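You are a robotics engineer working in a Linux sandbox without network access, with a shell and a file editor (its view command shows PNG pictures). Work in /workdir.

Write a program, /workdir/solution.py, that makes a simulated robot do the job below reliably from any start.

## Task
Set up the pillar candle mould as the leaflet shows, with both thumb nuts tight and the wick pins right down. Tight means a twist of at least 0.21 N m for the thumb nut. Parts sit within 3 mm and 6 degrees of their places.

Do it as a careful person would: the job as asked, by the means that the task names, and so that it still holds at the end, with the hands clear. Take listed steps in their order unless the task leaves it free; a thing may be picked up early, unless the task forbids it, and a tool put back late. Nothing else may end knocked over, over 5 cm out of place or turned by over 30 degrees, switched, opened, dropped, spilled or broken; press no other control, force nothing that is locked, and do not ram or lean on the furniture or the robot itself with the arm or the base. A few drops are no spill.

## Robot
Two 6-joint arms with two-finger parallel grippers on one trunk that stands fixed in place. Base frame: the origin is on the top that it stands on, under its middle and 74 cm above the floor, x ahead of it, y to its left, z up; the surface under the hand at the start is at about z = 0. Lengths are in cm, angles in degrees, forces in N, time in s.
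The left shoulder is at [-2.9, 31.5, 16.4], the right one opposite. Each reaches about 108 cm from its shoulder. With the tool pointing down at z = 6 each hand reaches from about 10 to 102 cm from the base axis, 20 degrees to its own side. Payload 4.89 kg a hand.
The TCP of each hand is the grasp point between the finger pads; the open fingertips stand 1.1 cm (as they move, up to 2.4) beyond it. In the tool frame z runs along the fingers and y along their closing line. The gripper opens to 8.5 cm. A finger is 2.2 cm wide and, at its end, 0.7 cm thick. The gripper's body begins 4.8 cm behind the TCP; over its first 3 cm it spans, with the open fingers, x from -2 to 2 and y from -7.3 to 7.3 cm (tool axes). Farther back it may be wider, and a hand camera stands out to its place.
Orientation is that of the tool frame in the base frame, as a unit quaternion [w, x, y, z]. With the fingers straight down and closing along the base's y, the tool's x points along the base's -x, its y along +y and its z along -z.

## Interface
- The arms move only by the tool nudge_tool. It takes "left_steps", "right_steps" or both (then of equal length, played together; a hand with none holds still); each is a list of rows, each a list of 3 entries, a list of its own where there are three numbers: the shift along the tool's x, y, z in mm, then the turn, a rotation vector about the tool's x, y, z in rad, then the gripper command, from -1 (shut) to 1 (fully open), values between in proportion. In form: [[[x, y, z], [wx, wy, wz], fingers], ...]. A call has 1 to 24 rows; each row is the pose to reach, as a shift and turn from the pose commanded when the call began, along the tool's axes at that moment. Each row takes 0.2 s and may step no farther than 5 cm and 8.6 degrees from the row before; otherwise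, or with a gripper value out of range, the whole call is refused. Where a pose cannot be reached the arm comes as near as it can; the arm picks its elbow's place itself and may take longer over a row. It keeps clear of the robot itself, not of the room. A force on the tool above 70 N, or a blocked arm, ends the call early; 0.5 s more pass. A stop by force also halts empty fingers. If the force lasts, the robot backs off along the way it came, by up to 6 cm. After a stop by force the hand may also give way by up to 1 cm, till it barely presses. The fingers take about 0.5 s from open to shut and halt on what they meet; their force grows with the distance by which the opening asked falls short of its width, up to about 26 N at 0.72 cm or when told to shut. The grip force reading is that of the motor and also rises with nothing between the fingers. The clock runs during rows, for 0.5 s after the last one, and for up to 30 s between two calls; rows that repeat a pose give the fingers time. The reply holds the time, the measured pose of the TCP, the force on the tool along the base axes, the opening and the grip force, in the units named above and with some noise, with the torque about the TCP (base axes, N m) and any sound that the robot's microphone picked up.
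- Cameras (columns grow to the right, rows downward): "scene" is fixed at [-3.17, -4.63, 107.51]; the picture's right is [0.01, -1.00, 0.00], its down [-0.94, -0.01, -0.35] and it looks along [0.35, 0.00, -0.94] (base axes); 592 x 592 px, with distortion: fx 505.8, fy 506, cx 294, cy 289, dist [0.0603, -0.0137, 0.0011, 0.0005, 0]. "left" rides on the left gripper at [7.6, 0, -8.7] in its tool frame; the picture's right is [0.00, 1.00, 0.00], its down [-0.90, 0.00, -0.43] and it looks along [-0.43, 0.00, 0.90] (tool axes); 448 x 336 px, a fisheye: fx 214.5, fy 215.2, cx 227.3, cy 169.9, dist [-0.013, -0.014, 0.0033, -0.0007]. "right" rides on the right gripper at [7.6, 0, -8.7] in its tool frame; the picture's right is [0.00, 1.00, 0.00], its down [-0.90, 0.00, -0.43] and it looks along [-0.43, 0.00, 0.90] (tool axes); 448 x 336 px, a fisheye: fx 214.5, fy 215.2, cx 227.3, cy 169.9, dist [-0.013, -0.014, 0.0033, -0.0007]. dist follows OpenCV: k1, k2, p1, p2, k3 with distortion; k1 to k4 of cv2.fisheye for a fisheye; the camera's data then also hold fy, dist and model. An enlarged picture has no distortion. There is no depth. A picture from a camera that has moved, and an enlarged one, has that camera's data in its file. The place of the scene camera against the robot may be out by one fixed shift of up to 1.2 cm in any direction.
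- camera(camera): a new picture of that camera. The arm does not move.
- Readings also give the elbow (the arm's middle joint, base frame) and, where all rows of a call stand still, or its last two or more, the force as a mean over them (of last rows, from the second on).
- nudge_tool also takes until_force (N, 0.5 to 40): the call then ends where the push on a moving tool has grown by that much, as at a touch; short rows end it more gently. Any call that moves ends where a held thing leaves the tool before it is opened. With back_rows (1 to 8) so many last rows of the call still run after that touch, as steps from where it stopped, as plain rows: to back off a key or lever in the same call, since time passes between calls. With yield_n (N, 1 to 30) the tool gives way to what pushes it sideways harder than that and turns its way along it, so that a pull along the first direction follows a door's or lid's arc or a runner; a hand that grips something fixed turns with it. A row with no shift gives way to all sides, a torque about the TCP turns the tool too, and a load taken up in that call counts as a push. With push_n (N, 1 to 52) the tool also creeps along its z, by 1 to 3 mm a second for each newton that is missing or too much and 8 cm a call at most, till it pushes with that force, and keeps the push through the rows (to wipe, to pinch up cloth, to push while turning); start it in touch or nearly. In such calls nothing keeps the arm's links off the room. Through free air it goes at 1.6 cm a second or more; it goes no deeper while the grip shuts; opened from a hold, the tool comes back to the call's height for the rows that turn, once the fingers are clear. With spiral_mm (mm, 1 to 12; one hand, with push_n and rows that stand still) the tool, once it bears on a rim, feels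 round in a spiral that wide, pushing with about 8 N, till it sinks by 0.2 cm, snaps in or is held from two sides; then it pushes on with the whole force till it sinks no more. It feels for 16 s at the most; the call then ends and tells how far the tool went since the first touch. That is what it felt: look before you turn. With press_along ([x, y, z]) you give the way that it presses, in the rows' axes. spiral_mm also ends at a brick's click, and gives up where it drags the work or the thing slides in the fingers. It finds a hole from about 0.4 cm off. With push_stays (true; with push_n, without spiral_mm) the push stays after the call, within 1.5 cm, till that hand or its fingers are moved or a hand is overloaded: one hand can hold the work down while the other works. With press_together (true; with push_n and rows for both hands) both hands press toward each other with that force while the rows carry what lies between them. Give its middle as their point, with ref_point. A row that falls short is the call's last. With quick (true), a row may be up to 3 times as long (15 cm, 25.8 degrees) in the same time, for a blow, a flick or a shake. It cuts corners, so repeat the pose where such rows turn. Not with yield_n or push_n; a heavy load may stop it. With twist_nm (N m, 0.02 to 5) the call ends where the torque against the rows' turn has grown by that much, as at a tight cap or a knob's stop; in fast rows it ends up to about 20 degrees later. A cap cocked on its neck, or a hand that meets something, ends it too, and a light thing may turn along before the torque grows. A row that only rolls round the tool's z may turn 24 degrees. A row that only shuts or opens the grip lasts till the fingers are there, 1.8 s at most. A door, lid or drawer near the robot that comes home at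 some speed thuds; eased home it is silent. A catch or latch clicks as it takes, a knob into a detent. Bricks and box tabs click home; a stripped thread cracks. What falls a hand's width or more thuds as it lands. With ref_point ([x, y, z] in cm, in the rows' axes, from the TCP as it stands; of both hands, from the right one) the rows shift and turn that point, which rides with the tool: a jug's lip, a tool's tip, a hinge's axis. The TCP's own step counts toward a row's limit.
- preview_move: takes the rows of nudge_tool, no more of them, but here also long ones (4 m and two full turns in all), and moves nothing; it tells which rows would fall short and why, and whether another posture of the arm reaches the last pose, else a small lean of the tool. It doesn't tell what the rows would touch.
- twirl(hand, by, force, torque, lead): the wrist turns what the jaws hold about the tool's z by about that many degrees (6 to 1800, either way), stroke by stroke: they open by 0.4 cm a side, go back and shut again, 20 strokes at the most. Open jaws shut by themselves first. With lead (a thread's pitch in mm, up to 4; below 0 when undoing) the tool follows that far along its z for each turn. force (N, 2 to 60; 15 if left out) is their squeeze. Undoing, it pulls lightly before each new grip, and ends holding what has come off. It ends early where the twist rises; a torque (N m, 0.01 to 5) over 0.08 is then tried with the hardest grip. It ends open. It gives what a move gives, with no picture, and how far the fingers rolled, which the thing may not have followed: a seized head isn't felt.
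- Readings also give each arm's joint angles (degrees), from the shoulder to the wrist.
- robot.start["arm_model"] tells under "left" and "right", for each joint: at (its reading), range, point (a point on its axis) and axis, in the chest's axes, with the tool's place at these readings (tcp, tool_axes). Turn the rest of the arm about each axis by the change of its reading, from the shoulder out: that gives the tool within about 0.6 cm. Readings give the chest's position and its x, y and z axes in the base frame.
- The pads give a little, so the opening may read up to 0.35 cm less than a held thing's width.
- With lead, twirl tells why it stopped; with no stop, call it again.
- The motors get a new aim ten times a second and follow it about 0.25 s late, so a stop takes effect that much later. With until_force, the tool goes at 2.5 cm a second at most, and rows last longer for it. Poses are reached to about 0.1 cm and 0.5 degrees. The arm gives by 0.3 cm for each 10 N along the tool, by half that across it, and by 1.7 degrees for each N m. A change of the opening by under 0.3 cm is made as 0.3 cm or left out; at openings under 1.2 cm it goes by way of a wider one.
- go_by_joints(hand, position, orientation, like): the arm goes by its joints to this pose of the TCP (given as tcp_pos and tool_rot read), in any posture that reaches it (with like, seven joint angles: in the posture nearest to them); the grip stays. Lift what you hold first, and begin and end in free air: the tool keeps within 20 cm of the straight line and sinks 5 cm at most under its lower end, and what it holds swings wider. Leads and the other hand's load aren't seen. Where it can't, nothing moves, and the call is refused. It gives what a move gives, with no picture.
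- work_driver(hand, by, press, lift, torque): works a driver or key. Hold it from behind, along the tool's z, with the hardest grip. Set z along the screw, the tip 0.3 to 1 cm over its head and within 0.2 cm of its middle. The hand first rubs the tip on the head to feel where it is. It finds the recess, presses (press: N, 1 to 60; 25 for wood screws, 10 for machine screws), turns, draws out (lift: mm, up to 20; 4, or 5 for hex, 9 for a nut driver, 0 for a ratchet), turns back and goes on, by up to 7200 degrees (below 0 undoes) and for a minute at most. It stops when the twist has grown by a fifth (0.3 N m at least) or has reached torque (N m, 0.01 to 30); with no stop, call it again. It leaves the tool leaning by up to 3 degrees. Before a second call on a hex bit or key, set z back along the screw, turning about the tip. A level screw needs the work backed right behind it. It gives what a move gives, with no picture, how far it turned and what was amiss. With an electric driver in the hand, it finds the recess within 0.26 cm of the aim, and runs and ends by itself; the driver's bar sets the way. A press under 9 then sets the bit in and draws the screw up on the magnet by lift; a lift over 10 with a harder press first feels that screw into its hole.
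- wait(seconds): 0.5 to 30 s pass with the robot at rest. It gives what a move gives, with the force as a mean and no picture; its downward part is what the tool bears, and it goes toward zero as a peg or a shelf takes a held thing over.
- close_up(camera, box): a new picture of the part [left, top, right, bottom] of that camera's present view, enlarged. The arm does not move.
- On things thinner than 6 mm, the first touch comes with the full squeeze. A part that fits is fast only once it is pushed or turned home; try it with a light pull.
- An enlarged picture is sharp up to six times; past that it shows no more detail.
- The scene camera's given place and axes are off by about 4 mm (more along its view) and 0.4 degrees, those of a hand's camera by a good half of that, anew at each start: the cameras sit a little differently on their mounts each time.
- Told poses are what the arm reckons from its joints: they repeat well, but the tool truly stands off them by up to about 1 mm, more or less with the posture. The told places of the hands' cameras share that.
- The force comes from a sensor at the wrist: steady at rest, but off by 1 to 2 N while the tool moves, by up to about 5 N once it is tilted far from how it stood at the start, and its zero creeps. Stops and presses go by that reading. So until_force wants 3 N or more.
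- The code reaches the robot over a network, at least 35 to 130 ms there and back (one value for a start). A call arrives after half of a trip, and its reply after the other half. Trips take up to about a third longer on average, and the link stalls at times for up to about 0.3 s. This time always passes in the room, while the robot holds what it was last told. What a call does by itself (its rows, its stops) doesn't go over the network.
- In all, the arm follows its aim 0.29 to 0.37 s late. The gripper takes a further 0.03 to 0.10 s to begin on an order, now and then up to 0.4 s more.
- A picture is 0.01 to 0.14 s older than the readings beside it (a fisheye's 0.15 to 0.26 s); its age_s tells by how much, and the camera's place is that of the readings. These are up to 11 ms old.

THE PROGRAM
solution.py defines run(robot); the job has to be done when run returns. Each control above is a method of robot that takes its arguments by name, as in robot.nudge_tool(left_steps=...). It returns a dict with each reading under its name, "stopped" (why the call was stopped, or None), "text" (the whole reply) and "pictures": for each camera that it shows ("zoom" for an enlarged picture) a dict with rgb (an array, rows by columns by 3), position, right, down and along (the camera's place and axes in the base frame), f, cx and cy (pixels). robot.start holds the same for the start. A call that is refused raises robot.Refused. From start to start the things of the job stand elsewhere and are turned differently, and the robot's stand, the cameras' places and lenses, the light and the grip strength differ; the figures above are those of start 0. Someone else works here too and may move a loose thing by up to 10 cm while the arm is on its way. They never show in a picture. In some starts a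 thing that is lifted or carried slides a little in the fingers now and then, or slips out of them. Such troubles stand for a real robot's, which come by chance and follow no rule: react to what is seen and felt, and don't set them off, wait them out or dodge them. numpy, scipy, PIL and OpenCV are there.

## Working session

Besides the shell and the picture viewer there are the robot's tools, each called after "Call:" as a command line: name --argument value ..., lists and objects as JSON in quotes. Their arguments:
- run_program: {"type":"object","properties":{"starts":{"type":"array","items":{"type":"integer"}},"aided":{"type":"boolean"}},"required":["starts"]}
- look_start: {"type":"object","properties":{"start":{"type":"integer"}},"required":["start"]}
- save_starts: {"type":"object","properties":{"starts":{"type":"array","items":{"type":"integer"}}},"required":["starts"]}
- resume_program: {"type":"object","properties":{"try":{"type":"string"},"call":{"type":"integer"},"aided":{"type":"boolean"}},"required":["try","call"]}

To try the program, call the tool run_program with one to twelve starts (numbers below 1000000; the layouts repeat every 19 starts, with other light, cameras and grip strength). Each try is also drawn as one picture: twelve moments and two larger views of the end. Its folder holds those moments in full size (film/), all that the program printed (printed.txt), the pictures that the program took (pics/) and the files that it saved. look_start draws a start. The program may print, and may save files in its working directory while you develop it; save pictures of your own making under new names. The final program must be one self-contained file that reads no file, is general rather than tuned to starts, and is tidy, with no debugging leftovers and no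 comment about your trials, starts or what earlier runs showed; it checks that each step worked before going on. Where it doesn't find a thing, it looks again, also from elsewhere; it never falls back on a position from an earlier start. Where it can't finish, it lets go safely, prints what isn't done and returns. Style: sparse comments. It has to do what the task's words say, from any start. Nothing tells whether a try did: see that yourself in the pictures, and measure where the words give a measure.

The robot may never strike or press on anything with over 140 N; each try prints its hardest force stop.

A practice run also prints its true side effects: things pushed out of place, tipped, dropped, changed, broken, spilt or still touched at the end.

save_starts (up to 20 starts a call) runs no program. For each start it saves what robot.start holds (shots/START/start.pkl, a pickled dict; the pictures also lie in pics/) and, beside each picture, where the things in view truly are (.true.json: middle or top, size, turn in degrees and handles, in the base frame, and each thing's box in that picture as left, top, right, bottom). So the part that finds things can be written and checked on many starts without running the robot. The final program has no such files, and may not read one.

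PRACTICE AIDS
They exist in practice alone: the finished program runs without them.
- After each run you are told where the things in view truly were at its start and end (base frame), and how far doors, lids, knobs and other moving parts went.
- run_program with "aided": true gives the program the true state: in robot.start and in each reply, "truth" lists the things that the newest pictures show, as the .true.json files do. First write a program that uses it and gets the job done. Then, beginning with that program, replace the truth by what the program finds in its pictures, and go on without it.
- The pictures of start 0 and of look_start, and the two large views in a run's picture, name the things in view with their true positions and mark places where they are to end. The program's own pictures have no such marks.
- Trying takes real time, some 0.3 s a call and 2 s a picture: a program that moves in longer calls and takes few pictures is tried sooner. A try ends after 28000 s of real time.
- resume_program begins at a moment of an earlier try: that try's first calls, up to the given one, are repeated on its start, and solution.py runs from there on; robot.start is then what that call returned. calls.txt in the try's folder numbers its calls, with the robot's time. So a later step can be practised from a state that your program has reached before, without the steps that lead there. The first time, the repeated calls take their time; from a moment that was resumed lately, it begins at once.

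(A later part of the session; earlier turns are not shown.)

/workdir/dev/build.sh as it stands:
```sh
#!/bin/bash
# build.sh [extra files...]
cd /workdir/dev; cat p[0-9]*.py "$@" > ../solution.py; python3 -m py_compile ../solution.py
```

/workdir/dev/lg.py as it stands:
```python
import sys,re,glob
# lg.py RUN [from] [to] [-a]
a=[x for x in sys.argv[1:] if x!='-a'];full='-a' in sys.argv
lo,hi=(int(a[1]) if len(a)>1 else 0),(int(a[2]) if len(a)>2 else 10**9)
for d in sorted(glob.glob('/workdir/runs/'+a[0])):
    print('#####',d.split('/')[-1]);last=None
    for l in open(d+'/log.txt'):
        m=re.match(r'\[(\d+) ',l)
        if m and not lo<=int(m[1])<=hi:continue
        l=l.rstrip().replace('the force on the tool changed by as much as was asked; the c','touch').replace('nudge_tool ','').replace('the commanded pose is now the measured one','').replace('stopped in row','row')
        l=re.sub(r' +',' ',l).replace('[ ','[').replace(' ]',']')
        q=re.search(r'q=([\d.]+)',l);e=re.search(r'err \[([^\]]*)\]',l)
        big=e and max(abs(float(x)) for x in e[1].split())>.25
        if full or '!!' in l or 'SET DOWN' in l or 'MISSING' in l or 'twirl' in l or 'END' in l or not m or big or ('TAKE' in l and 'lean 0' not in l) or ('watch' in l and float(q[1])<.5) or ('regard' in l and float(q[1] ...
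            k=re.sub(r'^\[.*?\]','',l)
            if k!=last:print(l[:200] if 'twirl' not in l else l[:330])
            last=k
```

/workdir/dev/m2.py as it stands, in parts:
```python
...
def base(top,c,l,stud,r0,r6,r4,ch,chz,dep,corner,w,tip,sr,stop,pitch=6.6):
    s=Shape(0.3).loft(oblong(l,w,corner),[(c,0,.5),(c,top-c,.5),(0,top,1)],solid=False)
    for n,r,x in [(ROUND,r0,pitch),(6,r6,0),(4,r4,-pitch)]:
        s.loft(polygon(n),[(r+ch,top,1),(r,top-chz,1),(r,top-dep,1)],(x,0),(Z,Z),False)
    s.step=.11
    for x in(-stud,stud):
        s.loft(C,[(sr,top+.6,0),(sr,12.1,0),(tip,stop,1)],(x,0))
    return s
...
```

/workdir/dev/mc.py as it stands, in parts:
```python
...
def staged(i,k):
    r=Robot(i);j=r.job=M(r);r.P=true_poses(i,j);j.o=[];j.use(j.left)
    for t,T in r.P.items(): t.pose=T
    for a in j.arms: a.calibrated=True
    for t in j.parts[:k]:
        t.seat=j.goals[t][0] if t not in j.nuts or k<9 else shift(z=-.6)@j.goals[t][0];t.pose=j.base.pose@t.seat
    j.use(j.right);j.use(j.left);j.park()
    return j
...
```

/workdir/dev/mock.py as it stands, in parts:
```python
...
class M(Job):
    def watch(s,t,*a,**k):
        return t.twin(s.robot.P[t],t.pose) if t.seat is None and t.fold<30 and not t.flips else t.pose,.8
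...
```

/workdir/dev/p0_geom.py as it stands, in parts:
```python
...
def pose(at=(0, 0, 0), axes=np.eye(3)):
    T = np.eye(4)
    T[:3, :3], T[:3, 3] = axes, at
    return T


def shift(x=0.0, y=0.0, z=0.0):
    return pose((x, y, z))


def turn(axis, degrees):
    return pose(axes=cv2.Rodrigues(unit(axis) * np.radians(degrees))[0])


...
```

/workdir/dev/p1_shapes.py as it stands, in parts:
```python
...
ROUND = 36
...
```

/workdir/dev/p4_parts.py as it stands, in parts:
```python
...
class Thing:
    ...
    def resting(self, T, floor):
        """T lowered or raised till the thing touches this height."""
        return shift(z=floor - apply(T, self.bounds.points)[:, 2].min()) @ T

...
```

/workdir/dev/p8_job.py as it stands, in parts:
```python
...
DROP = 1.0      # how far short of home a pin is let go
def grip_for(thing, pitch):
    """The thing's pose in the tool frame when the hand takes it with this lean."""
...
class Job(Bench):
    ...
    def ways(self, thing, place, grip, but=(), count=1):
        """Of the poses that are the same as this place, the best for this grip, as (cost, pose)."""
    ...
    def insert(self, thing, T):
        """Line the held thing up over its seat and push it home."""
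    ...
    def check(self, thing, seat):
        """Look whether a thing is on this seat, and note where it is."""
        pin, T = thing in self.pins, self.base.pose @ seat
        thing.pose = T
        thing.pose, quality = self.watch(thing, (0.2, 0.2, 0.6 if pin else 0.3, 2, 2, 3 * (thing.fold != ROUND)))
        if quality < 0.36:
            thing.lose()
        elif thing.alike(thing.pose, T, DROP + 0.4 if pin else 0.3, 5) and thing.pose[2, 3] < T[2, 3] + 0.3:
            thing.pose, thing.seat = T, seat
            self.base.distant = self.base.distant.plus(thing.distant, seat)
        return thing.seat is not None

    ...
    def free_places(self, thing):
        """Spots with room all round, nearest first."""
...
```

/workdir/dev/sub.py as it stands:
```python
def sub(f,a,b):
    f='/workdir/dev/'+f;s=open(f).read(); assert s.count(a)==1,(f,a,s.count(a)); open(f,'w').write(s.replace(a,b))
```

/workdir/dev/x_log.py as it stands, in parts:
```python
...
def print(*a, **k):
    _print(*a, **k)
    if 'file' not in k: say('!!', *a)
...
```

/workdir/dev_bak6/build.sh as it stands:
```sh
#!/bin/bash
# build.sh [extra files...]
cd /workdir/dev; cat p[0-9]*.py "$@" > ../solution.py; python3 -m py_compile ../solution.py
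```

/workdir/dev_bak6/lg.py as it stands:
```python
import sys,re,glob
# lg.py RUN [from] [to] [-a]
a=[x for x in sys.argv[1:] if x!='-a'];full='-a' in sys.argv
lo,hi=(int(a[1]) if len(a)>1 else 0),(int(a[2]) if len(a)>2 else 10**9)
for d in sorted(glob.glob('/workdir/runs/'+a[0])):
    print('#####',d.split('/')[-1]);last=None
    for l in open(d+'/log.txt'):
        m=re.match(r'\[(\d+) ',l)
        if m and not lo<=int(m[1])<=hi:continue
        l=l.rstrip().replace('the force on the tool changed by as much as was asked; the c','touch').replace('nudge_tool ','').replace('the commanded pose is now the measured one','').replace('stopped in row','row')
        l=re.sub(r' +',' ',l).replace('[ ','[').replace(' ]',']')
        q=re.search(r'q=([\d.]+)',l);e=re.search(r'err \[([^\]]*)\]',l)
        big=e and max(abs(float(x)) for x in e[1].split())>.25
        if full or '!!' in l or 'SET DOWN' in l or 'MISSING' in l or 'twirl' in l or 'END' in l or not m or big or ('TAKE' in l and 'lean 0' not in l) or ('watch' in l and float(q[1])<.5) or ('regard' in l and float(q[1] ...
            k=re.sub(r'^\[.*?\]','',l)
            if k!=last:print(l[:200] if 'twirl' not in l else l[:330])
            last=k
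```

View /tmp/a.png

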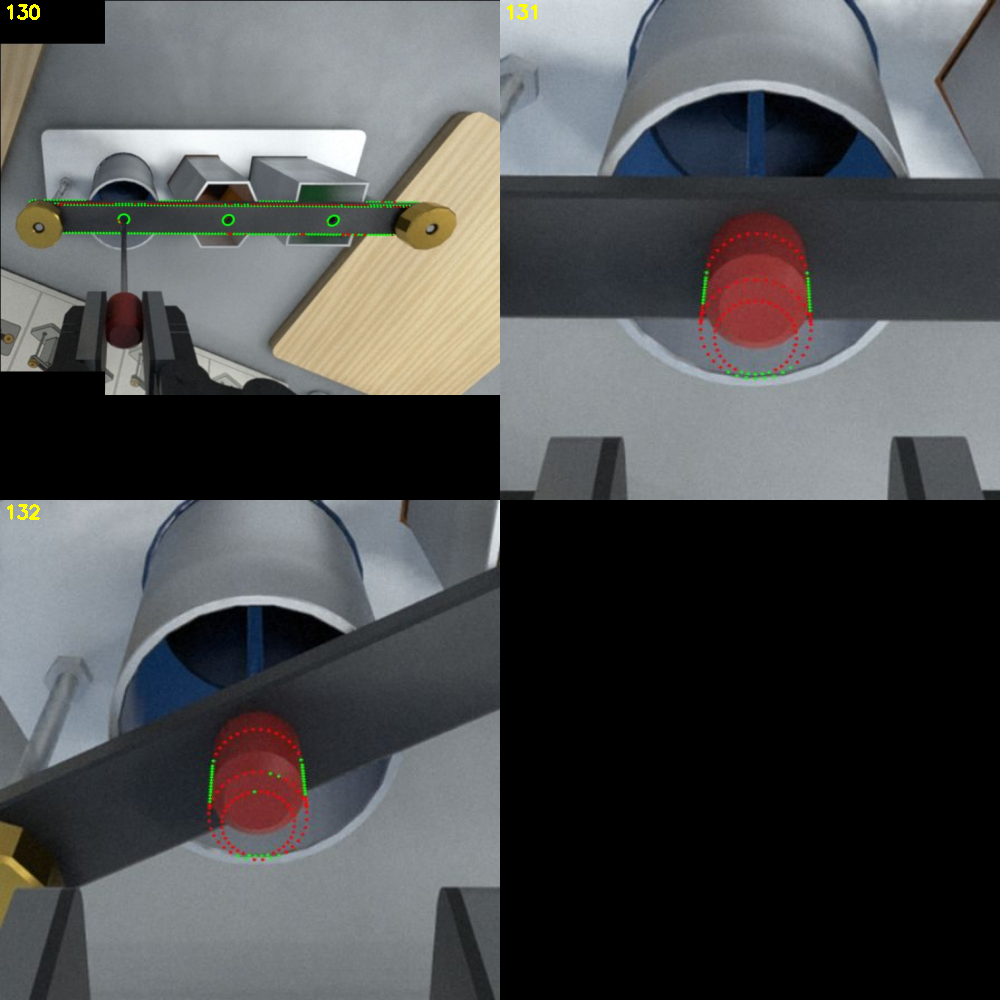

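```bash
cd /workdir && python3 dev/lg.py '019_start*' 0 1300 | grep -v "twirl\|identify wick pin MISSING" | cut -c1-190 | head -150
```

```text
##### 019_start100
[39 18s] identify tube board (31.23,30.68,0.00) y-0 t0.0 q=0.51 err [0.43 0.18 0.] tt0
[146 170s] TAKE left round tube (18.86,40.36,1.40) y-7 t0.0 lean 45
[170 189s] SET DOWN round tube
[184 206s] TAKE left round seal (16.56,26.05,1.27) y-54 t30.8 lean 30
[443 403s] TAKE left square tube (43.86,53.60,2.20) y169 t90.0 lean 45
[467 423s] SET DOWN square tube
[589 530s] TAKE right thumb nut (23.79,-27.55,1.40) y46 t0.0 lean 10
[857 1247s] #126 watch wick pin (27.67,6.52,1.78) y55 t0.5 q=0.76 mv [0.79 0.54] err [-0.07 -0.01 0.28] tt0
[928 1308s] #139 watch wick pin (28.26,-0.03,1.80) y45 t0.5 q=0.66 mv [0.75 0.52] err [-0.09 -0.06 0.3] tt0
[998 1366s] #152 watch wick pin (28.78,-6.64,1.83) y35 t0.5 q=0.66 mv [0.69 0.52] err [-0.07 -0.05 0.33] tt0
[1015 1381s] #155 watch wick pin (28.77,-6.67,1.78) y35 t0.6 q=0.69 mv [0.34 0.41] err [-0.08 0. 0.28] tt0
[1018 1386s] !! The mould is set up.
[1018 1386s] END real 2948 cpu 111
##### 019_start103
[39 18s] identify tube board (30.64,20.15,0.00) y-0 t0.0 q=0.49 err [-0.16 -0.35 0.] tt0
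[145 159s] TAKE left round tube (13.46,26.54,0.00) y-88 t0.0 lean 20
[169 180s] SET DOWN round tube
[235 234s] TAKE left hexagonal seal (24.42,32.98,1.17) y107 t26.9 lean 30
[612 536s] TAKE right thumb nut (23.69,-37.54,1.40) y38 t0.0 lean 20
[825 1101s] #121 watch wick pin (32.32,-9.44,1.77) y36 t0.5 q=0.74 mv [0.76 0.44] err [-0.11 -0.07 0.27] tt0
[895 1162s] #134 watch wick pin (25.91,-7.78,1.82) y36 t0.5 q=0.69 mv [0.69 0.45] err [-0.13 -0.11 0.32] tt0
[915 1177s] TAKE right wick pin (26.59,-44.96,1.64) y-10 t0.0 lean 10
[966 1224s] #147 watch wick pin (19.60,-6.14,1.91) y46 t0.3 q=0.64 mv [0.61 0.29] err [-0.11 -0.06 0.41] tt0
[986 1245s] !! The mould is set up.
[986 1245s] END real 2524 cpu 105
##### 019_start107
[39 16s] identify mould base (35.36,1.00,0.00) y-27 t0.0 q=0.58 err [-0.04 -0.5 0.] tt0
[39 16s] identify tube board (35.61,30.00,0.00) y-0 t0.0 q=0.63 err [-0.19 -0.5 0.] tt0
[150 126s] identify wick pin (31.29,-33.42,1.65) y-0 t3.7 q=0.72 err [-0.03 -0.26 0.03] tt1
[154 163s] TAKE left round tube (23.35,39.42,1.40) y-22 t0.0 lean 20
[178 181s] SET DOWN round tube
[195 193s] TAKE left round seal (17.39,27.36,0.00) y80 t0.0 lean 20
[467 407s] !! SHOVE left square tube True [47.72 48.92 2.2] [43.25 52.92 2.2]
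[505 426s] TAKE left square tube (43.88,57.11,2.20) y5 t90.0 lean 45
[530 454s] SET DOWN square tube
[889 1092s] #122 watch wick pin (41.16,-1.63,1.77) y34 t0.4 q=0.70 mv [0.82 0.36] err [-0.07 0.05 0.27] tt0
[953 1148s] #135 watch wick pin (35.21,1.28,1.79) y44 t0.4 q=0.70 mv [0.77 0.36] err [-0.02 0.05 0.29] tt0
[1041 1213s] #157 watch wick pin (29.36,4.22,1.76) y44 t0.4 q=0.74 mv [0.8 0.41] err [0.03 -0. 0.26] tt0
[1061 1233s] !! The mould is set up.
[1061 1233s] END real 2462 cpu 117
##### 019_start108
[39 18s] identify mould base (33.67,-1.75,0.00) y-172 t0.0 q=0.40 err [-0.03 -0.65 0.] tt0
[39 18s] identify tube board MISSING
[142 161s] TAKE left round tube (20.45,29.61,1.40) y-61 t0.0 lean 10
[166 180s] SET DOWN round tube
[571 502s] TAKE right thumb nut (24.86,-33.49,1.40) y144 t0.0 lean 10
[833 1071s] #123 watch wick pin (27.04,-2.39,1.86) y48 t0.5 q=0.70 mv [0.68 0.49] err [-0.09 -0.13 0.36] tt0
[852 1086s] #126 watch wick pin (27.07,-2.36,1.77) y49 t0.4 q=0.65 mv [0.32 0.39] err [-0.05 -0.09 0.27] tt0
[904 1132s] #136 watch wick pin (33.59,-1.33,1.86) y38 t0.5 q=0.70 mv [0.64 0.53] err [-0.14 -0.08 0.36] tt0
[921 1147s] #139 watch wick pin (33.57,-1.31,1.78) y39 t0.5 q=0.63 mv [0.33 0.49] err [-0.16 -0.06 0.28] tt0
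[982 1196s] #152 watch wick pin (40.04,-0.40,1.84) y38 t0.1 q=0.69 mv [0.7 0.15] err [-0.17 -0.11 0.34] tt0
[1001 1212s] #155 watch wick pin (40.04,-0.38,1.76) y39 t0.2 q=0.71 mv [0.32 0.1] err [-0.17 -0.09 0.26] tt0
[1004 1217s] !! The mould is set up.
[1004 1217s] END real 2611 cpu 102
##### 019_start109
[39 17s] identify mould base (30.57,-3.83,0.00) y13 t0.0 q=0.50 err [-0.43 0.27 0.] tt0
[39 17s] identify tube board (35.32,25.48,0.00) y0 t0.0 q=0.50 err [-0.48 -0.02 0.] tt0
[151 172s] TAKE left round seal (19.92,20.53,0.83) y-30 t19.5 lean 10
[203 213s] TAKE left hexagonal seal (47.66,28.44,1.40) y-28 t0.0 lean 10
[305 292s] TAKE left round tube (12.59,29.95,2.51) y-89 t90.0 lean 45
[330 312s] SET DOWN round tube
[456 408s] TAKE left square tube (33.79,40.58,2.20) y27 t90.0 lean 70
[481 428s] SET DOWN square tube
[496 440s] TAKE left square tube (36.00,48.23,2.19) y14 t90.0 lean 45
[520 460s] SET DOWN square tube
[894 1373s] #127 watch wick pin (37.45,-2.85,1.88) y33 t0.6 q=0.69 mv [0.69 0.56] err [-0. 0.02 0.38] tt0
[911 1388s] #130 watch wick pin (37.46,-2.80,1.82) y33 t0.6 q=0.67 mv [0.36 0.55] err [0.02 0.06 0.32] tt0
[963 1432s] #140 watch wick pin (31.01,-4.29,1.84) y43 t0.4 q=0.69 mv [0.73 0.44] err [-0.03 -0.02 0.34] tt0
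[982 1448s] #143 watch wick pin (31.04,-4.28,1.77) y43 t0.4 q=0.67 mv [0.32 0.42] err [0.01 -0. 0.27] tt0
[1034 1492s] #153 watch wick pin (24.61,-5.83,1.89) y43 t0.6 q=0.71 mv [0.69 0.56] err [-0.04 -0.04 0.39] tt0
[1051 1508s] #156 watch wick pin (24.62,-5.80,1.83) y43 t0.5 q=0.68 mv [0.4 0.59] err [-0.02 -0.02 0.33] tt0
[1054 1514s] !! The mould is set up.
[1054 1514s] END real 3382 cpu 114
##### 019_start110
[231 229s] !! sound ['heard: thud']
[231 229s] !! placing the hexagonal seal: the hexagonal seal is not in the hand
[347 312s] SET DOWN square tube
[414 366s] TAKE left round tube (20.12,32.58,2.50) y-71 t90.0 lean 70
[431 379s] #38 watch round tube (20.20,32.40,2.42) y-67 t90.0 q=0.09 mv [0.19 4.9] err [7.29 4.64 -0.08] tt90
[431 379s] !! placing the round tube: the round tube isn't where it was
[471 402s] TAKE left round tube (11.81,29.28,2.51) y-42 t90.0 lean 45
[496 434s] SET DOWN round tube
[967 1192s] #131 watch wick pin (39.42,-9.99,2.78) y26 t1.1 q=0.22 mv [0.27 1.08] err [-0.13 -0.09 1.28] tt0
[967 1192s] !! setting the round tube's wick pin: the wick pin isn't seated
[973 1198s] #132 watch wick pin (39.46,-10.03,2.73) y-64 t1.0 q=0.22 mv [0.21 0.99] err [-0.14 -0.04 1.23] tt0
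[1010 1217s] identify wick pin (35.98,-0.34,11.09) y27 t85.3 q=0.30 err [-0.98 4.68 4.44] tt0
[1011 1217s] TAKE right wick pin (35.98,-0.34,11.09) y-63 t85.3 lean 45
[1016 1233s] #134 watch wick pin (35.53,-0.51,10.95) y-70 t88.8 q=0.25 mv [0.51 4.53] err [-1.18 4.63 3.97] tt0
[1016 1233s] !! setting the round tube's wick pin: the wick pin isn't where it was
[1228 1368s] !! setting the round tube's wick pin: the wick pin is nowhere to be seen
##### 019_start111
[83 71s] identify round seal MISSING
[154 180s] TAKE left round seal (16.60,31.62,1.30) y119 t14.7 lean 30
[158 186s] #4 watch round seal (16.61,31.81,1.20) y120 t19.7 q=0.24 mv [0.22 9.3] err [0.04 0.08 -0.07] tt34
[158 186s] !! placing the round seal: the round seal isn't where it was
[198 211s] TAKE left round seal (16.74,31.59,1.44) y-74 t35.0 lean 45
[222 240s] SET DOWN round seal
[320 311s] #24 watch mould base (25.19,1.93,0.01) y-177 t0.1 q=0.48 mv [0.04 0.19] err [-0.02 0.03 0.01] tt0
[329 314s] #26 watch mould base (25.20,1.92,-0.01) y-177 t0.1 q=0.43 mv [0.03 0.11] err [-0. 0.03 -0.01] tt0
[390 370s] TAKE left round tube (16.84,49.14,2.51) y111 t90.0 lean 45
[417 412s] SET DOWN round tube
[654 595s] TAKE right thumb nut (22.08,-26.32,1.40) y84 t0.0 lean 10
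[900 1149s] #124 watch wick pin (18.61,1.26,1.78) y53 t0.1 q=0.71 mv [0.74 0.11] err [-0.01 -0.04 0.28] tt0
[969 1209s] #137 watch wick pin (25.21,1.55,1.82) y53 t0.3 q=0.74 mv [0.7 0.27] err [-0.01 -0.14 0.32] tt0
[1076 1276s] #159 watch wick pin (31.79,1.92,1.85) y43 t0.3 q=0.72 mv [0.68 0.27] err [-0.03 -0.1 0.35] tt0
[1095 1290s] #162 watch wick pin (31.75,1.92,1.83) y43 t0.4 q=0.67 mv [0.38 0.37] err [-0.08 -0.1 0.33] tt0
[1098 1296s] !! The mould is set up.
[1098 1296s] END real 2636 cpu 138
##### 019_start112
[527 442s] TAKE right thumb nut (28.86,-37.70,1.40) y46 t0.0 lean 10
[774 994s] #111 watch wick pin (35.70,-2.70,1.78) y41 t0.4 q=0.67 mv [0.76 0.36] err [0.08 -0.12 0.28] tt0
[845 1054s] #124 watch wick pin (29.21,-3.99,1.81) y41 t0.2 q=0.68 mv [0.75 0.22] err [-0.01 -0.2 0.31] tt0
[899 1097s] #134 regard wick pin (22.92,-4.96,11.34) y51 t0.9 q=0.59 gap 1.4 dg [0.15 -0.08 -0.03 -0.18 -0.52 0.01] err [0.27 0.07 -0.16] tt1
[935 1120s] #146 watch wick pin (22.74,-5.18,1.85) y51 t0.5 q=0.70 mv [0.67 0.46] err [0.01 -0.2 0.35] tt0
[954 1135s] #149 watch wick pin (22.75,-5.16,1.77) y51 t0.5 q=0.66 mv [0.36 0.43] err [0.01 -0.19 0.27] tt0
[957 1140s] !! The mould is set up.
[957 1140s] END real 2258 cpu 98
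##### 019_start113
[39 17s] identify mould base (34.06,4.49,0.00) y4 t0.0 q=0.54 err [-0.24 0.39 0.] tt0
[39 17s] identify tube board (35.49,25.51,0.00) y0 t0.0 q=0.43 err [-0.31 0.01 0.] tt0
[146 162s] #3 watch round tube (27.28,34.09,1.16) y64 t0.1 q=0.74 mv [0.3 0.05] err [-0.02 0.09 -0.29] tt0
[166 176s] SET DOWN round tube
[181 189s] TAKE left round seal (17.79,25.25,0.00) y140 t0.0 lean 10
[415 372s] !! placing the hexagonal tube: the hexagonal tube is not in the hand
[457 396s] TAKE left hexagonal tube (38.08,20.78,3.70) y-154 t90.0 lean 70
[482 420s] !! placing the hexagonal tube: the hexagonal tube is not in the hand
[523 446s] TAKE left hexagonal tube (36.72,20.12,3.70) y-155 t90.0 lean 70
[548 470s] SET DOWN hexagonal tube
[564 487s] TAKE left hexagonal tube (43.18,-3.56,2.35) y30 t90.8 lean 70
[589 505s] SET DOWN hexagonal tube
[604 519s] TAKE left hexagonal tube (47.50,-1.70,2.39) y-2 t90.9 lean 45
[629 537s] SET DOWN hexagonal tube
[808 696s] TAKE right thumb nut (26.55,-30.89,1.40) y54 t0.0 lean 10
[1054 1318s] #141 watch wick pin (40.97,4.37,1.80) y44 t0.6 q=0.67 mv [0.75 0.6] err [0.12 -0.07 0.3] tt0
[1073 1332s] #144 watch wick pin (40.97,4.38,1.76) y44 t0.6 q=0.66 mv [0.2 0.42] err [0.13 -0.06 0.26] tt0
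[1138 1381s] #157 watch wick pin (34.42,3.93,1.80) y44 t0.5 q=0.71 mv [0.76 0.5] err [0.08 -0.09 0.3] tt0
[1157 1396s] #160 watch wick pin (34.42,3.96,1.76) y44 t0.6 q=0.67 mv [0.23 0.51] err [0.07 -0.07 0.26] tt0
[1226 1448s] #176 watch wick pin (27.85,3.48,1.82) y54 t0.6 q=0.75 mv [0.76 0.57] err [0.09 -0.05 0.32] tt0
[1243 1462s] #179 watch wick pin (27.86,3.49,1.78) y54 t0.7 q=0.67 mv [0.24 0.7] err [0.1 -0.05 0.28] tt0
[1246 1468s] !! The mould is set up.
[1246 1468s] END real 2814 cpu 120
##### 019_start98
[84 69s] identify round tube (21.84,38.91,1.40) y-1 t0.0 q=0.76 err [-0.26 0.01 -0.05] tt0
[145 156s] TAKE left round tube (21.84,38.91,1.40) y-21 t0.0 lean 20
[169 174s] SET DOWN round tube
[185 187s] TAKE left round seal (15.40,24.56,1.43) y-46 t34.9 lean 30
[826 1051s] #121 watch wick pin (31.44,0.22,1.83) y43 t0.6 q=0.62 mv [0.72 0.59] err [-0.08 -0.04 0.33] tt0
[845 1066s] #124 watch wick pin (31.46,0.26,1.79) y43 t0.8 q=0.62 mv [0.34 0.63] err [-0.07 -0.01 0.29] tt0
[905 1110s] #137 watch wick pin (25.03,-1.29,1.80) y44 t0.8 q=0.64 mv [0.78 0.79] err [-0.12 -0.05 0.3] tt0
```

```bash
cd /workdir && cat dev/mock.py dev/t_turn.py dev/mc.py dev/sub.py
```

```text
from common import *
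exec(open('/workdir/dev/x_aid.py').read().split('def note(')[0]+'def from_truth('+open('/workdir/dev/x_aid.py').read().split('def from_truth(')[1],S.__dict__)
def true_poses(i,job,rng=None):
    P={};th=[t for t in truth(i) if 'size' in t]
    names={'mould leaflet':'leaflet','laundry basket':'basket'}
    for t in th:
        name=names.get(t['name'],t['name'].replace(' mould tube',' tube'))
        for k in (job.base,*job.parts,*job.props):
            if k.name==name and k not in P:
                yaw=t['yaw']+(180 if k is job.base else 90 if k in job.props else 0);R=turn(Z,yaw);tl=t.get('tilt',0)
                P[k]=pose(t['centre'])@R@pose(-k.bounds.centre)
                if k in job.props or k is job.base:P[k][2,3]=0
                if tl>5:P[k]=(t,tl)
                break
    if job.boards[1] not in P: P[job.boards[1]]=pose(P[job.bar][:3,3]*[1,1,0]-[0,8,0])
    if job.boards[0] not in P:
        c=P[job.boards[1]][:3,3];P[job.boards[0]]=pose((c[0],c[1]+58,0))
    for k,v in P.items():
        if isinstance(v,tuple):
            t,tl=v;c=np.array(t['centre'])
            if k.kind=='tube': R=turn(Z,np.random.default_rng(i+SEED).uniform(0,180) if SEED else t['yaw'])@turn(X,90)
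            else:
                d=c[:2]-P[job.boards[0]][:2,3];d=np.array([np.sign(d[0]),0,0]) if abs(d[0])-14>abs(d[1])-12 else np.array([0,np.sign(d[1]),0])
                R=turn(np.cross(Z,d),tl)
            P[k]=pose(c)@R@pose(-k.bounds.centre)
    for k in job.props[:2]:
        if k not in P:P[k]=pose((57,0,0) if k.name=='leaflet' else (P[job.props[0]][0,3]+1.5,max(41.5,P[job.props[0]][1,3]+38),0))
    return P
class Robot:
    class Refused(Exception):pass
    def __init__(s,i):
        s.start=pickle.load(open(f'/workdir/shots/{i}/start.pkl','rb'));s.r={k:v for k,v in s.start.items()};s.t=0
    def nudge_tool(s,**k):
        j=s.job;a=j.arm;rows=k[a.side+'_steps'];last=np.eye(4)
        for d,w,g in rows:
            T=twist(np.r_[np.array(d)/10,w]);x=apart(last,T);assert x[0]<=5 and x[1]<=8.6,x;last=T
        T=a.tool@last;s.t+=.2*len(rows)+.5
        if 'until_force' in k and a.load and a.load.kind!='pin': T=shift(z=.4)@T
        if 'until_force' in k and a.opening==0 and not a.load: T=shift(z=.4)@T
        q=a.linkage.joints(T)
        if q is None: print('   unreachable',T[:3,3]);q=a.q
        x=Rotation.from_matrix(T[:3,:3]).as_quat()
        s.r.update({a.side+'_tcp_pos':T[:3,3].tolist(),a.side+'_tool_rot':[x[3],*x[:3]],a.side+'_joint angles':np.insert(q,2,0),a.side+'_finger_gap':a.load.width if a.load else a.opening})
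        if a.load:s.P[a.load]=T@a.grip
        return s.r
    def preview_move(s,**k):return {'text':''}
    def wait(s,**k):s.t+=.5;return s.r
    def twirl(s,**k):
        return dict(s.r,stopped='the twist torque asked')
class M(Job):
    def watch(s,t,*a,**k):
        return t.twin(s.robot.P[t],t.pose) if t.seat is None and t.fold<30 and not t.flips else t.pose,.8
    def review(s,t):pass
    def regard(s,*a):return True
    def confirm(s,t):pass
    def glance(s,L,height=33):
        r=[1 for x,y,yaw in L if s.travel(upright((x,y,height),yaw))]
        if len(r)<len(L):s.o.append(f'views{len(r)}/{len(L)}')
        class K: view=types.SimpleNamespace()
        return [K for _ in r]
    def identify(s,things,sk,area=None,fallen=False):
        for t in things:
            if t.pose is None:t.pose=s.robot.P[t]
        return []
    def calibrate(s):
        at=np.r_[s.base.pose[:2,3].clip((24,-12),(38,10)),24]
        for yaw in (0,100,-100):s.reach(upright(at,yaw*s.arm.linkage.sign))
        s.arm.calibrated=True
    def take(s,t,T,g):
        s.o.append(f'{"" if s.arm is s.left else "R:"}{t.name[:2]}{t.kind[:2]}'+(f'/{lean(g):.0f}' if lean(g)>1 else ''));Job.take(s,t,T,g)
    def shove(s,t):
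        r=Job.shove(s,t);s.o.append(f'drag{r}')
        if r:s.robot.P[t]=pose(t.last-apply(s.robot.P[t],t.bounds.centre))@s.robot.P[t]
        return r
    def set_down(s):
        t=s.arm.load;Job.set_down(s);m=t.last if t.pose is None else t.middle;s.o.append(f'>({m[0]:.0f},{m[1]:.0f})')
SEED=int(os.environ.get('SEED',0)) if (os:=__import__('os')) else 0
if __name__=='__main__':
  for i in map(int,sys.argv[1:]):
    r=Robot(i);j=r.job=M(r);r.P=true_poses(i,j);j.o=[];t0=time.time()
    for st in [*j.steps(),('end',j.finish)]:
        if not j.persist(*st):print('STUCK',st[0]);break
    print(i,f'cpu {time.time()-t0:.0f} t {r.t:.0f}',' '.join(j.o),flush=True)
from mc import *
for i in map(int,sys.argv[1:]):
  for k in (0,1,2,7):
    j=staged(i,k);t=j.parts[k];j.robot.P[t]=t.pose=t.resting(pose((30+i%3*4,14-i%2*28*(k>2)+j.base.pose[1,3],0))@turn(Z,i*40)@turn(X,180),0)
    if j.afloat(t,t.pose)<-.1:j.robot.P[t]=t.pose=t.resting(t.pose,BOARD)
    j.o=[];t0=time.time();log=[]
    rel=Job.release;j.last=None
    def r(s):log.append(f't{angle(s.arm.load.pose[:3,2],Z):.0f} z{apply(s.arm.load.pose,s.arm.load.bounds.points)[:,2].min():.1f} h{angle(s.arm.tool[:3,2],-Z):.0f}');rel(s)
    M.release=r
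    j.troubles=0
    for j.tries in range(10):
        try:j.install(t)
        except Mishap as e:log.append(str(e)[:14]);j.troubles+=1
        if t.pose is None:
            P=j.robot.P[t];tl=angle(P[:3,2],Z);j.robot.P[t]=t.resting(pose(P[:3,3])@turn(X,0 if tl<70 else 180),0)
        if t.seat is not None:break
    print(i,t.name,*j.o,log,f'{time.time()-t0:.0f}s',flush=True)
from mock import *
# mc.py layout...: share of dropped poses near the base that no arm can take
rng=np.random.default_rng(1)
def staged(i,k):
    r=Robot(i);j=r.job=M(r);r.P=true_poses(i,j);j.o=[];j.use(j.left)
    for t,T in r.P.items(): t.pose=T
    for a in j.arms: a.calibrated=True
    for t in j.parts[:k]:
        t.seat=j.goals[t][0] if t not in j.nuts or k<9 else shift(z=-.6)@j.goals[t][0];t.pose=j.base.pose@t.seat
    j.use(j.right);j.use(j.left);j.park()
    return j
def drop(j,t):
    while True:
        p=np.r_[rng.uniform(-18,18),rng.uniform(-9,9),0]
        tilt=rng.choice({'nut':[0,180,45,90],'seal':[0,180],'tube':[0,90,90],'pin':[87],'bar':[0,90]}[t.kind])
        T=j.base.pose@pose(p)@turn(Z,rng.uniform(0,360))@turn(X,tilt)@pose(-t.bounds.centre)
        on=abs(p[0])<13.4 and abs(p[1])<4.4
        T=t.resting(T,PLATE if on else 0);pts=apply(T,t.shape.rows[::3,:3])
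        if all(h.distance(apply(inv(k.pose),pts)).min()>0.02 for k in j.known(t) for h,_ in k.solids): return T,p,tilt
if __name__=='__main__':
  for k in map(int,sys.argv[1].split(',')):
    n=nd=0;bad=[];t0=time.time()
    for i in map(int,sys.argv[3:]):
        j=staged(i,k);t=j.parts[k]
        for _ in range(int(sys.argv[2])):
            t.pose,p,tilt=drop(j,t);j.shoves=0;n+=1;ok=False;first=True
            for tries in range(4):
                for a in j.arms:
                    j.arm=a
                    if j.plan(t,True): ok=True;break
                if ok:break
                nd+=first;first=False
                for a in j.arms:
                    j.arm=a;keep=t.pose,a.tool,a.q,a.gap,dict(j.robot.r);j.moved=None
                    t.lose=lambda:None
                    d=Job.shove(j,t);a.tool,a.q,a.gap=keep[1:4];j.robot.r=keep[4];a.opening=OPEN
                    if d:
                        q=apply(inv(j.base.pose),t.middle);t.pose=t.resting(t.pose,PLATE if abs(q[0])<13.4 and abs(q[1])<4.4 else 0);break
                else: break
            if not ok: bad.append(f'L{i}({p[0]:.1f},{p[1]:.1f})t{tilt}d{tries}')
    print(t.name,f'{len(bad)}/{nd}/{n} cpu {time.time()-t0:.0f}',*bad[:14],flush=True)
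def sub(f,a,b):
    f='/workdir/dev/'+f;s=open(f).read(); assert s.count(a)==1,(f,a,s.count(a)); open(f,'w').write(s.replace(a,b))
```

```bash
cd /workdir && grep -h "!!" runs/015_start*/log.txt runs/019_start*/log.txt | grep -v "nowhere\|sound" | sed 's/^\[[^]]*\] !! //' | cut -c1-110 | sort | uniq -c | sort -rn | head -40
```

```text
     15 The mould is set up.
     11 placing the thumb nut: the hands can't get at the thumb nut
      6 placing the hexagonal seal: the right arm stopped in row 13 (right hand): the arm was blocked (forearm on some
      5 placing the hexagonal seal: the mould base isn't where it was
      2 placing the thumb nut: the thumb nut is not in the hand
      2 placing the round tube: the round tube isn't where it was
      2 placing the round seal: the round seal isn't where it was
      2 placing the hexagonal tube: the hexagonal tube is not in the hand
      2 placing the hexagonal seal: the hexagonal seal is not in the hand
      1 setting the square tube's wick pin: the wick pin didn't go in
      1 setting the round tube's wick pin: the wick pin isn't where it was
      1 setting the round tube's wick pin: the wick pin isn't seated
      1 setting the round tube's wick pin: the wick pin is not in the hand
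      1 placing the square tube: the square tube isn't seated
      1 placing the square tube: the mould base isn't where it was
      1 placing the square seal: the square seal didn't go in
      1 placing the round seal: the round seal is not in the hand
      1 placing the hexagonal seal: the hexagonal seal isn't where it was
      1 placing the clamp bar: the clamp bar is not in the hand
      1 SHOVE left square tube True [47.72 48.92  2.2 ] [43.25 52.92  2.2 ]
      1 Not done: setting the round tube's wick pin, setting the hexagonal tube's wick pin, setting the square tube's 
      1 Not done: placing the thumb nut, running a thumb nut down, tightening the thumb nuts, setting the round tube's
      1 Not done: placing the hexagonal seal, placing the square seal, placing the round tube, placing the hexagonal t
```

```bash
cd /workdir/dev && python3 - <<'E'
from sub import sub
sub('p8_job.py','''        thing.pose = T
        thing.pose, quality = self.watch(thing, (0.2, 0.2, 0.6 if pin else 0.3, 2, 2, 3 * (thing.fold != ROUND)))
        if quality < 0.36:''','''        for fall in (DROP, 0) if pin else [0]:
            thing.pose = shift(z=-fall) @ T
            thing.pose, quality = self.watch(thing, (0.2, 0.2, 0.3, 2, 2, 3 * (thing.fold != ROUND)))
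            if quality > 0.5:
                break
        if quality < 0.36:''')
E
./build.sh; (timeout 280 python3 -u t_turn.py 5 7 9 > /tmp/o1 2>&1 & timeout 280 python3 -u t_turn.py 6 10 12 > /tmp/o2 2>&1; wait); cat /tmp/o1 /tmp/o2 | cut -c1-420
```

```text
5 round seal rotu/45 >(42,2) rose/135 >(40,-8) rose/150 >(40,-8) rose/150 >(44,-8) rose/150 >(42,-8) rose/150 >(40,-8) ['t0 z-0.2 h45', 'no free place ', 'no free place ', 'no free place ', 'no free place ', 't180 z1.3 h45', 't180 z-0.2 h30', 't180 z-0.2 h30', 't180 z-0.2 h30', 't180 z-0.2 h30'] 35s
5 hexagonal seal rotu/45 >(42,2) hese/135 >(40,-8) hese/150 >(42,-8) hese/165 >(44,-8) hese/150 >(42,-8) hese/150 >(44,-8) ['t0 z-0.2 h45', 'no free place ', 'no free place ', 'no free place ', 'no free place ', 't180 z1.3 h45', 't180 z-0.2 h30', 't180 z-0.2 h15', 't180 z-0.2 h30', 't180 z-0.2 h30'] 25s
5 square seal rotu/45 >(42,2) sqse/150 >(40,12) sqse/135 >(40,12) sqse/135 >(40,12) sqse/135 >(42,12) sqse/135 >(40,12) ['t0 z-0.2 h45', 'no free place ', 'no free place ', 'no free place ', 't180 z-0.2 h30', 't180 z-0.2 h45', 't180 z-0.2 h45', 'no free place ', 't180 z-0.2 h45', 't180 z-0.2 h45'] 48s
5 thumb nut dragTrue R:thnu/135 >(40,-6) R:thnu/120 >(44,-6) R:thnu ['t180 z-0.2 h45', 't60 z4.3 h60', 't0 z11.6 h0'] 14s
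7 round seal R:hetu/10 >(44,6) hetu >(44,6) hetu >(44,6) hetu >(42,2) hetu >(42,8) hetu >(38,48) R:clba ['t0 z-0.2 h10', 't0 z-0.2 h0', 't0 z-0.2 h0', 't0 z-0.2 h0', 't0 z-0.2 h0', 't0 z-0.2 h0', 'no free place ', 'no free place ', 'no free place ', 'no free place '] 26s
7 hexagonal seal R:hetu/10 >(44,8) hetu >(44,6) hetu >(44,6) hetu >(44,6) hetu >(40,48) dragFalse dragFalse sqtu/70 >(42,10) hese/120 >(44,0) hese ['t0 z-0.2 h10', 't0 z-0.2 h0', 't0 z-0.2 h0', 't0 z-0.2 h0', 't0 z-0.2 h0', "the hands can'", 't90 z-0.2 h20', 't60 z2.8 h60', 't0 z1.2 h0'] 16s
7 square seal R:hetu/10 >(44,4) hetu >(44,4) hetu >(44,4) hetu >(36,50) dragFalse dragFalse sqtu/70 >(42,2) sqse/120 >(46,14) sqse/45 >(36,12) sqse ['t0 z-0.2 h10', 't0 z-0.2 h0', 't0 z-0.2 h0', 't0 z-0.2 h0', "the hands can'", 't90 z-0.2 h20', 't60 z2.8 h60', 't0 z-0.2 h45', 't0 z1.2 h0'] 14s
7 thumb nut R:thnu/120 >(32,14) views2/3 thnu ['t60 z4.3 h60', 't0 z11.6 h0'] 6s
9 round seal rotu/30 >(40,-6) rose/135 >(24,14) rose/120 >(24,14) rose ['t0 z-0.2 h30', 't180 z-0.2 h45', 't60 z4.3 h60', 't0 z1.2 h0'] 8s
9 hexagonal seal rotu/30 >(40,-6) hese/135 >(24,14) hese/120 >(24,14) hese ['t0 z-0.2 h30', 't180 z-0.2 h45', 't60 z4.3 h60', 't0 z1.2 h0'] 6s
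9 square seal rotu/30 >(44,14) sqse/120 >(44,-2) sqse ['t0 z-0.2 h30', 't60 z4.3 h60', 't0 z1.2 h0'] 8s
6 round seal rotu/45 >(24,6) hetu >(36,4) dragFalse dragFalse views2/3 dragFalse dragFalse views2/3 dragFalse dragFalse views2/3 dragFalse dragFalse views2/3 dragFalse dragFalse views2/3 dragFalse dragFalse views2/3 dragFalse dragFalse views2/3 dragFalse dragFalse ['t0 z-0.2 h45', 't0 z-0.2 h0', "the hands can'", "the hands can'", "the hands can'", "the hands can'", "the hands can'", "the hands can'", "the hands can'
6 hexagonal seal rotu/45 >(24,6) hetu >(36,4) dragFalse dragFalse views2/3 dragFalse dragFalse views2/3 dragFalse dragFalse views2/3 dragFalse dragFalse views2/3 dragFalse dragFalse views2/3 dragFalse dragFalse views2/3 dragFalse dragFalse views2/3 dragFalse dragFalse ['t0 z-0.2 h45', 't0 z-0.2 h0', "the hands can'", "the hands can'", "the hands can'", "the hands can'", "the hands can'", "the hands can'", "the hands 
6 square seal rotu/45 >(24,6) sqse/135 >(42,4) sqse/135 >(42,4) sqse/135 >(44,4) sqse/135 >(40,4) sqse/135 >(44,4) ['t0 z-0.2 h45', 'no free place ', 'no free place ', 'no free place ', 'no free place ', 't180 z-0.2 h45', 't180 z-0.2 h45', 't180 z-0.2 h45', 't180 z-0.2 h45', 't180 z-0.2 h45'] 42s
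6 thumb nut thnu/120 >(28,4) thnu ['t60 z4.3 h60', 't0 z11.6 h0'] 5s
10 round seal rotu/10 >(24,14) rose/135 >(44,20) rose/135 >(44,20) rose/135 >(44,18) rose/135 >(44,20) rose/135 >(44,20) ['t0 z-0.2 h10', 'no free place ', 'no free place ', 'no free place ', 'no free place ', 't180 z-0.2 h45', 't180 z-0.2 h45', 't180 z-0.2 h45', 't180 z-0.2 h45', 't180 z-0.2 h45'] 56s
10 hexagonal seal rotu/10 >(24,14) hese/135 >(42,18) hese/135 >(32,20) hese/135 >(44,18) hese/135 >(44,18) hese/135 >(44,18) ['t0 z-0.2 h10', 'no free place ', 'no free place ', 'no free place ', 'no free place ', 't180 z-0.2 h45', 't180 z-0.2 h45', 't180 z-0.2 h45', 't180 z-0.2 h45', 't180 z-0.2 h45'] 54s
10 square seal rotu/10 >(24,14) sqse/135 >(44,-4) sqse/135 >(32,16) sqse/135 >(44,20) sqse/135 >(34,16) sqse/135 >(34,16) ['t0 z-0.2 h10', 'no free place ', 'no free place ', 'no free place ', 'no free place ', 't180 z-0.2 h45', 't180 z-0.2 h45', 't180 z-0.2 h45', 't180 z-0.2 h45', 't180 z-0.2 h45'] 45s
10 thumb nut thnu/120 >(32,16) thnu ['t60 z4.3 h60', 't0 z11.6 h0'] 4s
```

```bash
cd /workdir && for d in runs/01[5-9]_start*; do awk -v d=$(basename $d) '/FORCED DROP|is not in the hand/{match($0,/(round|hexagonal|square) (seal|tube)|clamp bar|thumb nut|wick pin/); w=substr($0,RSTART,RLENGTH)} w!="" && /identify/ && index($0,w) && !/MISSING/ {match($0,/\([-0-9.,]*\)/); p=substr($0,RSTART,RLENGTH); match($0,/ t[0-9.]+/); t=substr($0,RSTART,RLENGTH); match($0,/err.*/); print w, d, p, t, substr($0,RSTART,RLENGTH); w=""}' $d/log.txt; done | sed 's/^round \|^hexagonal \|^square //' | sort | cut -c1-110
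```

```text
clamp bar 015_start39 (30.28,-18.68,2.71)  t3.8 err [-0.12  0.05  0.11] tt0
clamp bar 016_start60 (29.73,-17.68,3.81)  t90.0 err [-0.06 -0.08  0.21] tt90
clamp bar 016_start62 (32.21,-14.41,2.61)  t82.5 err [0.06 0.08 0.37] tt97
clamp bar 016_start71 (30.94,-4.13,10.43)  t0.0 err [-0.06 -0.03  0.23] tt0
clamp bar 016_start72 (36.69,-6.40,10.50)  t0.0 err [-0.01  0.1   0.3 ] tt0
clamp bar 018_start82 (33.77,5.22,0.02)  t0.0 err [0.07 0.12 0.02] tt0
clamp bar 018_start84 (26.17,-7.38,10.28)  t0.0 err [0.07 0.02 0.08] tt0
clamp bar 018_start87 (34.68,-17.29,0.91)  t7.8 err [-0.02  0.06  0.11] tt170
seal 015_start49 (33.00,4.27,1.41)  t0.0 err [0.1  0.07 0.19] tt0
seal 016_start60 (16.79,25.56,1.75)  t35.3 err [ 0.09 -0.03  0.36] tt34
seal 016_start65 (26.38,-6.97,3.18)  t180.0 err [0.18 0.43 0.2 ] tt0
seal 016_start69 (17.90,27.84,0.23)  t0.0 err [ 0.   -0.06  0.21] tt0
seal 016_start69 (17.93,27.83,0.21)  t0.0 err [ 0.03 -0.07  0.19] tt0
seal 016_start69 (18.11,28.29,0.18)  t0.0 err [ 0.01 -0.11  0.16] tt0
seal 016_start69 (37.80,19.69,3.33)  t180.0 err [-0.   -0.01  0.15] tt180
seal 016_start70 (44.65,22.63,1.49)  t0.0 err [-0.05  0.03  0.07] tt0
seal 016_start71 (45.78,24.36,1.98)  t0.0 err [ 0.08 -0.14  0.26] tt6
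seal 018_start73 (18.70,1.61,1.44)  t0.0 err [-0.    0.01  0.22] tt0
seal 018_start73 (26.53,3.92,1.63)  t0.0 err [0.03 0.02 0.01] tt0
seal 018_start73 (31.06,16.74,1.89)  t180.0 err [-0.04  0.04  0.11] tt180
seal 018_start74 (44.02,31.89,1.48)  t0.0 err [ 0.02 -0.01  0.06] tt0
seal 018_start75 (26.14,18.85,1.43)  t0.0 err [-0.06  0.15  0.01] tt0
seal 018_start82 (34.60,26.22,0.83)  t14.6 err [0.01 0.2  0.08] tt14
seal 018_start83 (23.18,12.66,1.90)  t180.0 err [-0.02 -0.04  0.12] tt180
seal 019_start110 (38.14,13.76,1.40)  t0.0 err [-0.06  0.06 -0.02] tt0
thumb nut 015_start45 (13.06,1.74,1.37)  t0.0 err [-0.04  0.04 -0.23] tt180
thumb nut 015_start49 (38.76,-32.43,1.43)  t0.0 err [-0.04 -0.03  0.03] tt0
thumb nut 016_start62 (24.15,-25.01,1.62)  t0.0 err [ 0.05 -0.01  0.22] tt0
thumb nut 016_start66 (19.75,-10.39,1.45)  t89.9 err [-0.04 -0.06  0.05] tt90
thumb nut 016_start66 (20.38,-25.60,1.50)  t0.0 err [0.08 0.   0.1 ] tt0
thumb nut 016_start72 (31.09,-0.60,1.93)  t0.0 err [-0.01  0.1   0.33] tt0
thumb nut 016_start72 (37.31,-32.43,1.67)  t0.0 err [ 0.01 -0.03  0.27] tt0
thumb nut 018_start73 (34.68,-8.82,-0.47)  t0.0 err [ 0.18 -0.12 -0.47] tt180
thumb nut 018_start82 (36.92,-2.57,1.06)  t0.0 err [ 0.12  0.03 -0.34] tt180
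thumb nut 018_start84 (23.78,-19.06,-0.51)  t0.0 err [ 0.08 -0.06 -0.51] tt180
tube 016_start65 (40.54,43.02,-0.12)  t0.0 err [ 0.14  0.02 -0.17] tt0
tube 016_start70 (26.92,13.60,4.43)  t104.1 err [-0.03  0.08 -0.01] tt76
tube 016_start71 (26.99,31.44,3.63)  t90.0 err [0.02 0.02 0.03] tt90
tube 016_start71 (28.28,-8.56,4.37)  t102.5 err [-0.02 -0.07  0.05] tt103
tube 016_start71 (34.38,40.17,2.28)  t90.0 err [-0.02 -0.12  0.08] tt90
tube 016_start71 (36.35,16.13,3.77)  t90.0 err [ 0.04 -0.07  0.07] tt90
tube 016_start71 (36.79,61.45,2.28)  t90.0 err [ 0.12 -0.05  0.08] tt90
tube 016_start72 (40.43,7.40,0.26)  t0.0 err [ 0.03 -0.1   0.21] tt0
tube 019_start113 (36.72,20.12,3.70)  t90.0 err [-0.11 -0.05  0.  ] tt90
tube 019_start113 (38.08,20.78,3.70)  t90.0 err [-0.04 -0.03  0.  ] tt90awk: fatal: cannot open file `runs/017_start12/log.txt' for reading: No such file or directory
```

```bash
cd /workdir/dev && cat > /tmp/t.py <<'E'
import sys; sys.path.insert(0,'/workdir/dev')
from mc import *
for i in (5,6,10,7,3):
  j=staged(i,0);t=j.parts[0]
  j.robot.P[t]=t.pose=t.resting(pose((30+i%3*4,14+j.base.pose[1,3],0))@turn(X,180),0)
  for arm in j.arms:
    j.arm=arm;arm.load=t;spots=j.free_places(t)
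    out=[]
    for p in (120,-120,-135,-140,125):
        g=grip_for(t,p)
        ok=[k for k,at in enumerate(spots) if j.ways(t,t.resting(pose(at)@turn(Y,180),at[2]),g)]
        out.append(f'{p}:{len(ok)} first {ok[:1]}')
    arm.load=None
    print(i,arm.side,len(spots),*out,flush=True)
E
timeout 500 python3 -u /tmp/t.py
```

```text
5 left 36 120:7 first [11] -120:0 first [] -135:26 first [0] -140:28 first [0] 125:15 first [1]
5 right 36 120:6 first [16] -120:0 first [] -135:29 first [0] -140:29 first [0] 125:11 first [4]
6 left 16 120:14 first [0] -120:0 first [] -135:16 first [0] -140:16 first [0] 125:14 first [0]
6 right 16 120:14 first [0] -120:0 first [] -135:16 first [0] -140:16 first [0] 125:15 first [0]
10 left 16 120:10 first [0] -120:0 first [] -135:12 first [0] -140:13 first [0] 125:10 first [0]
10 right 16 120:9 first [0] -120:0 first [] -135:13 first [0] -140:13 first [0] 125:11 first [0]
7 left 38 120:4 first [27] -120:0 first [] -135:18 first [0] -140:22 first [0] 125:8 first [10]
7 right 38 120:1 first [10] -120:0 first [] -135:23 first [0] -140:23 first [0] 125:7 first [5]
3 left 45 120:23 first [0] -120:0 first [] -135:31 first [0] -140:32 first [0] 125:29 first [0]
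3 right 45 120:7 first [0] -120:0 first [] -135:31 first [0] -140:31 first [0] 125:18 first [0]
```

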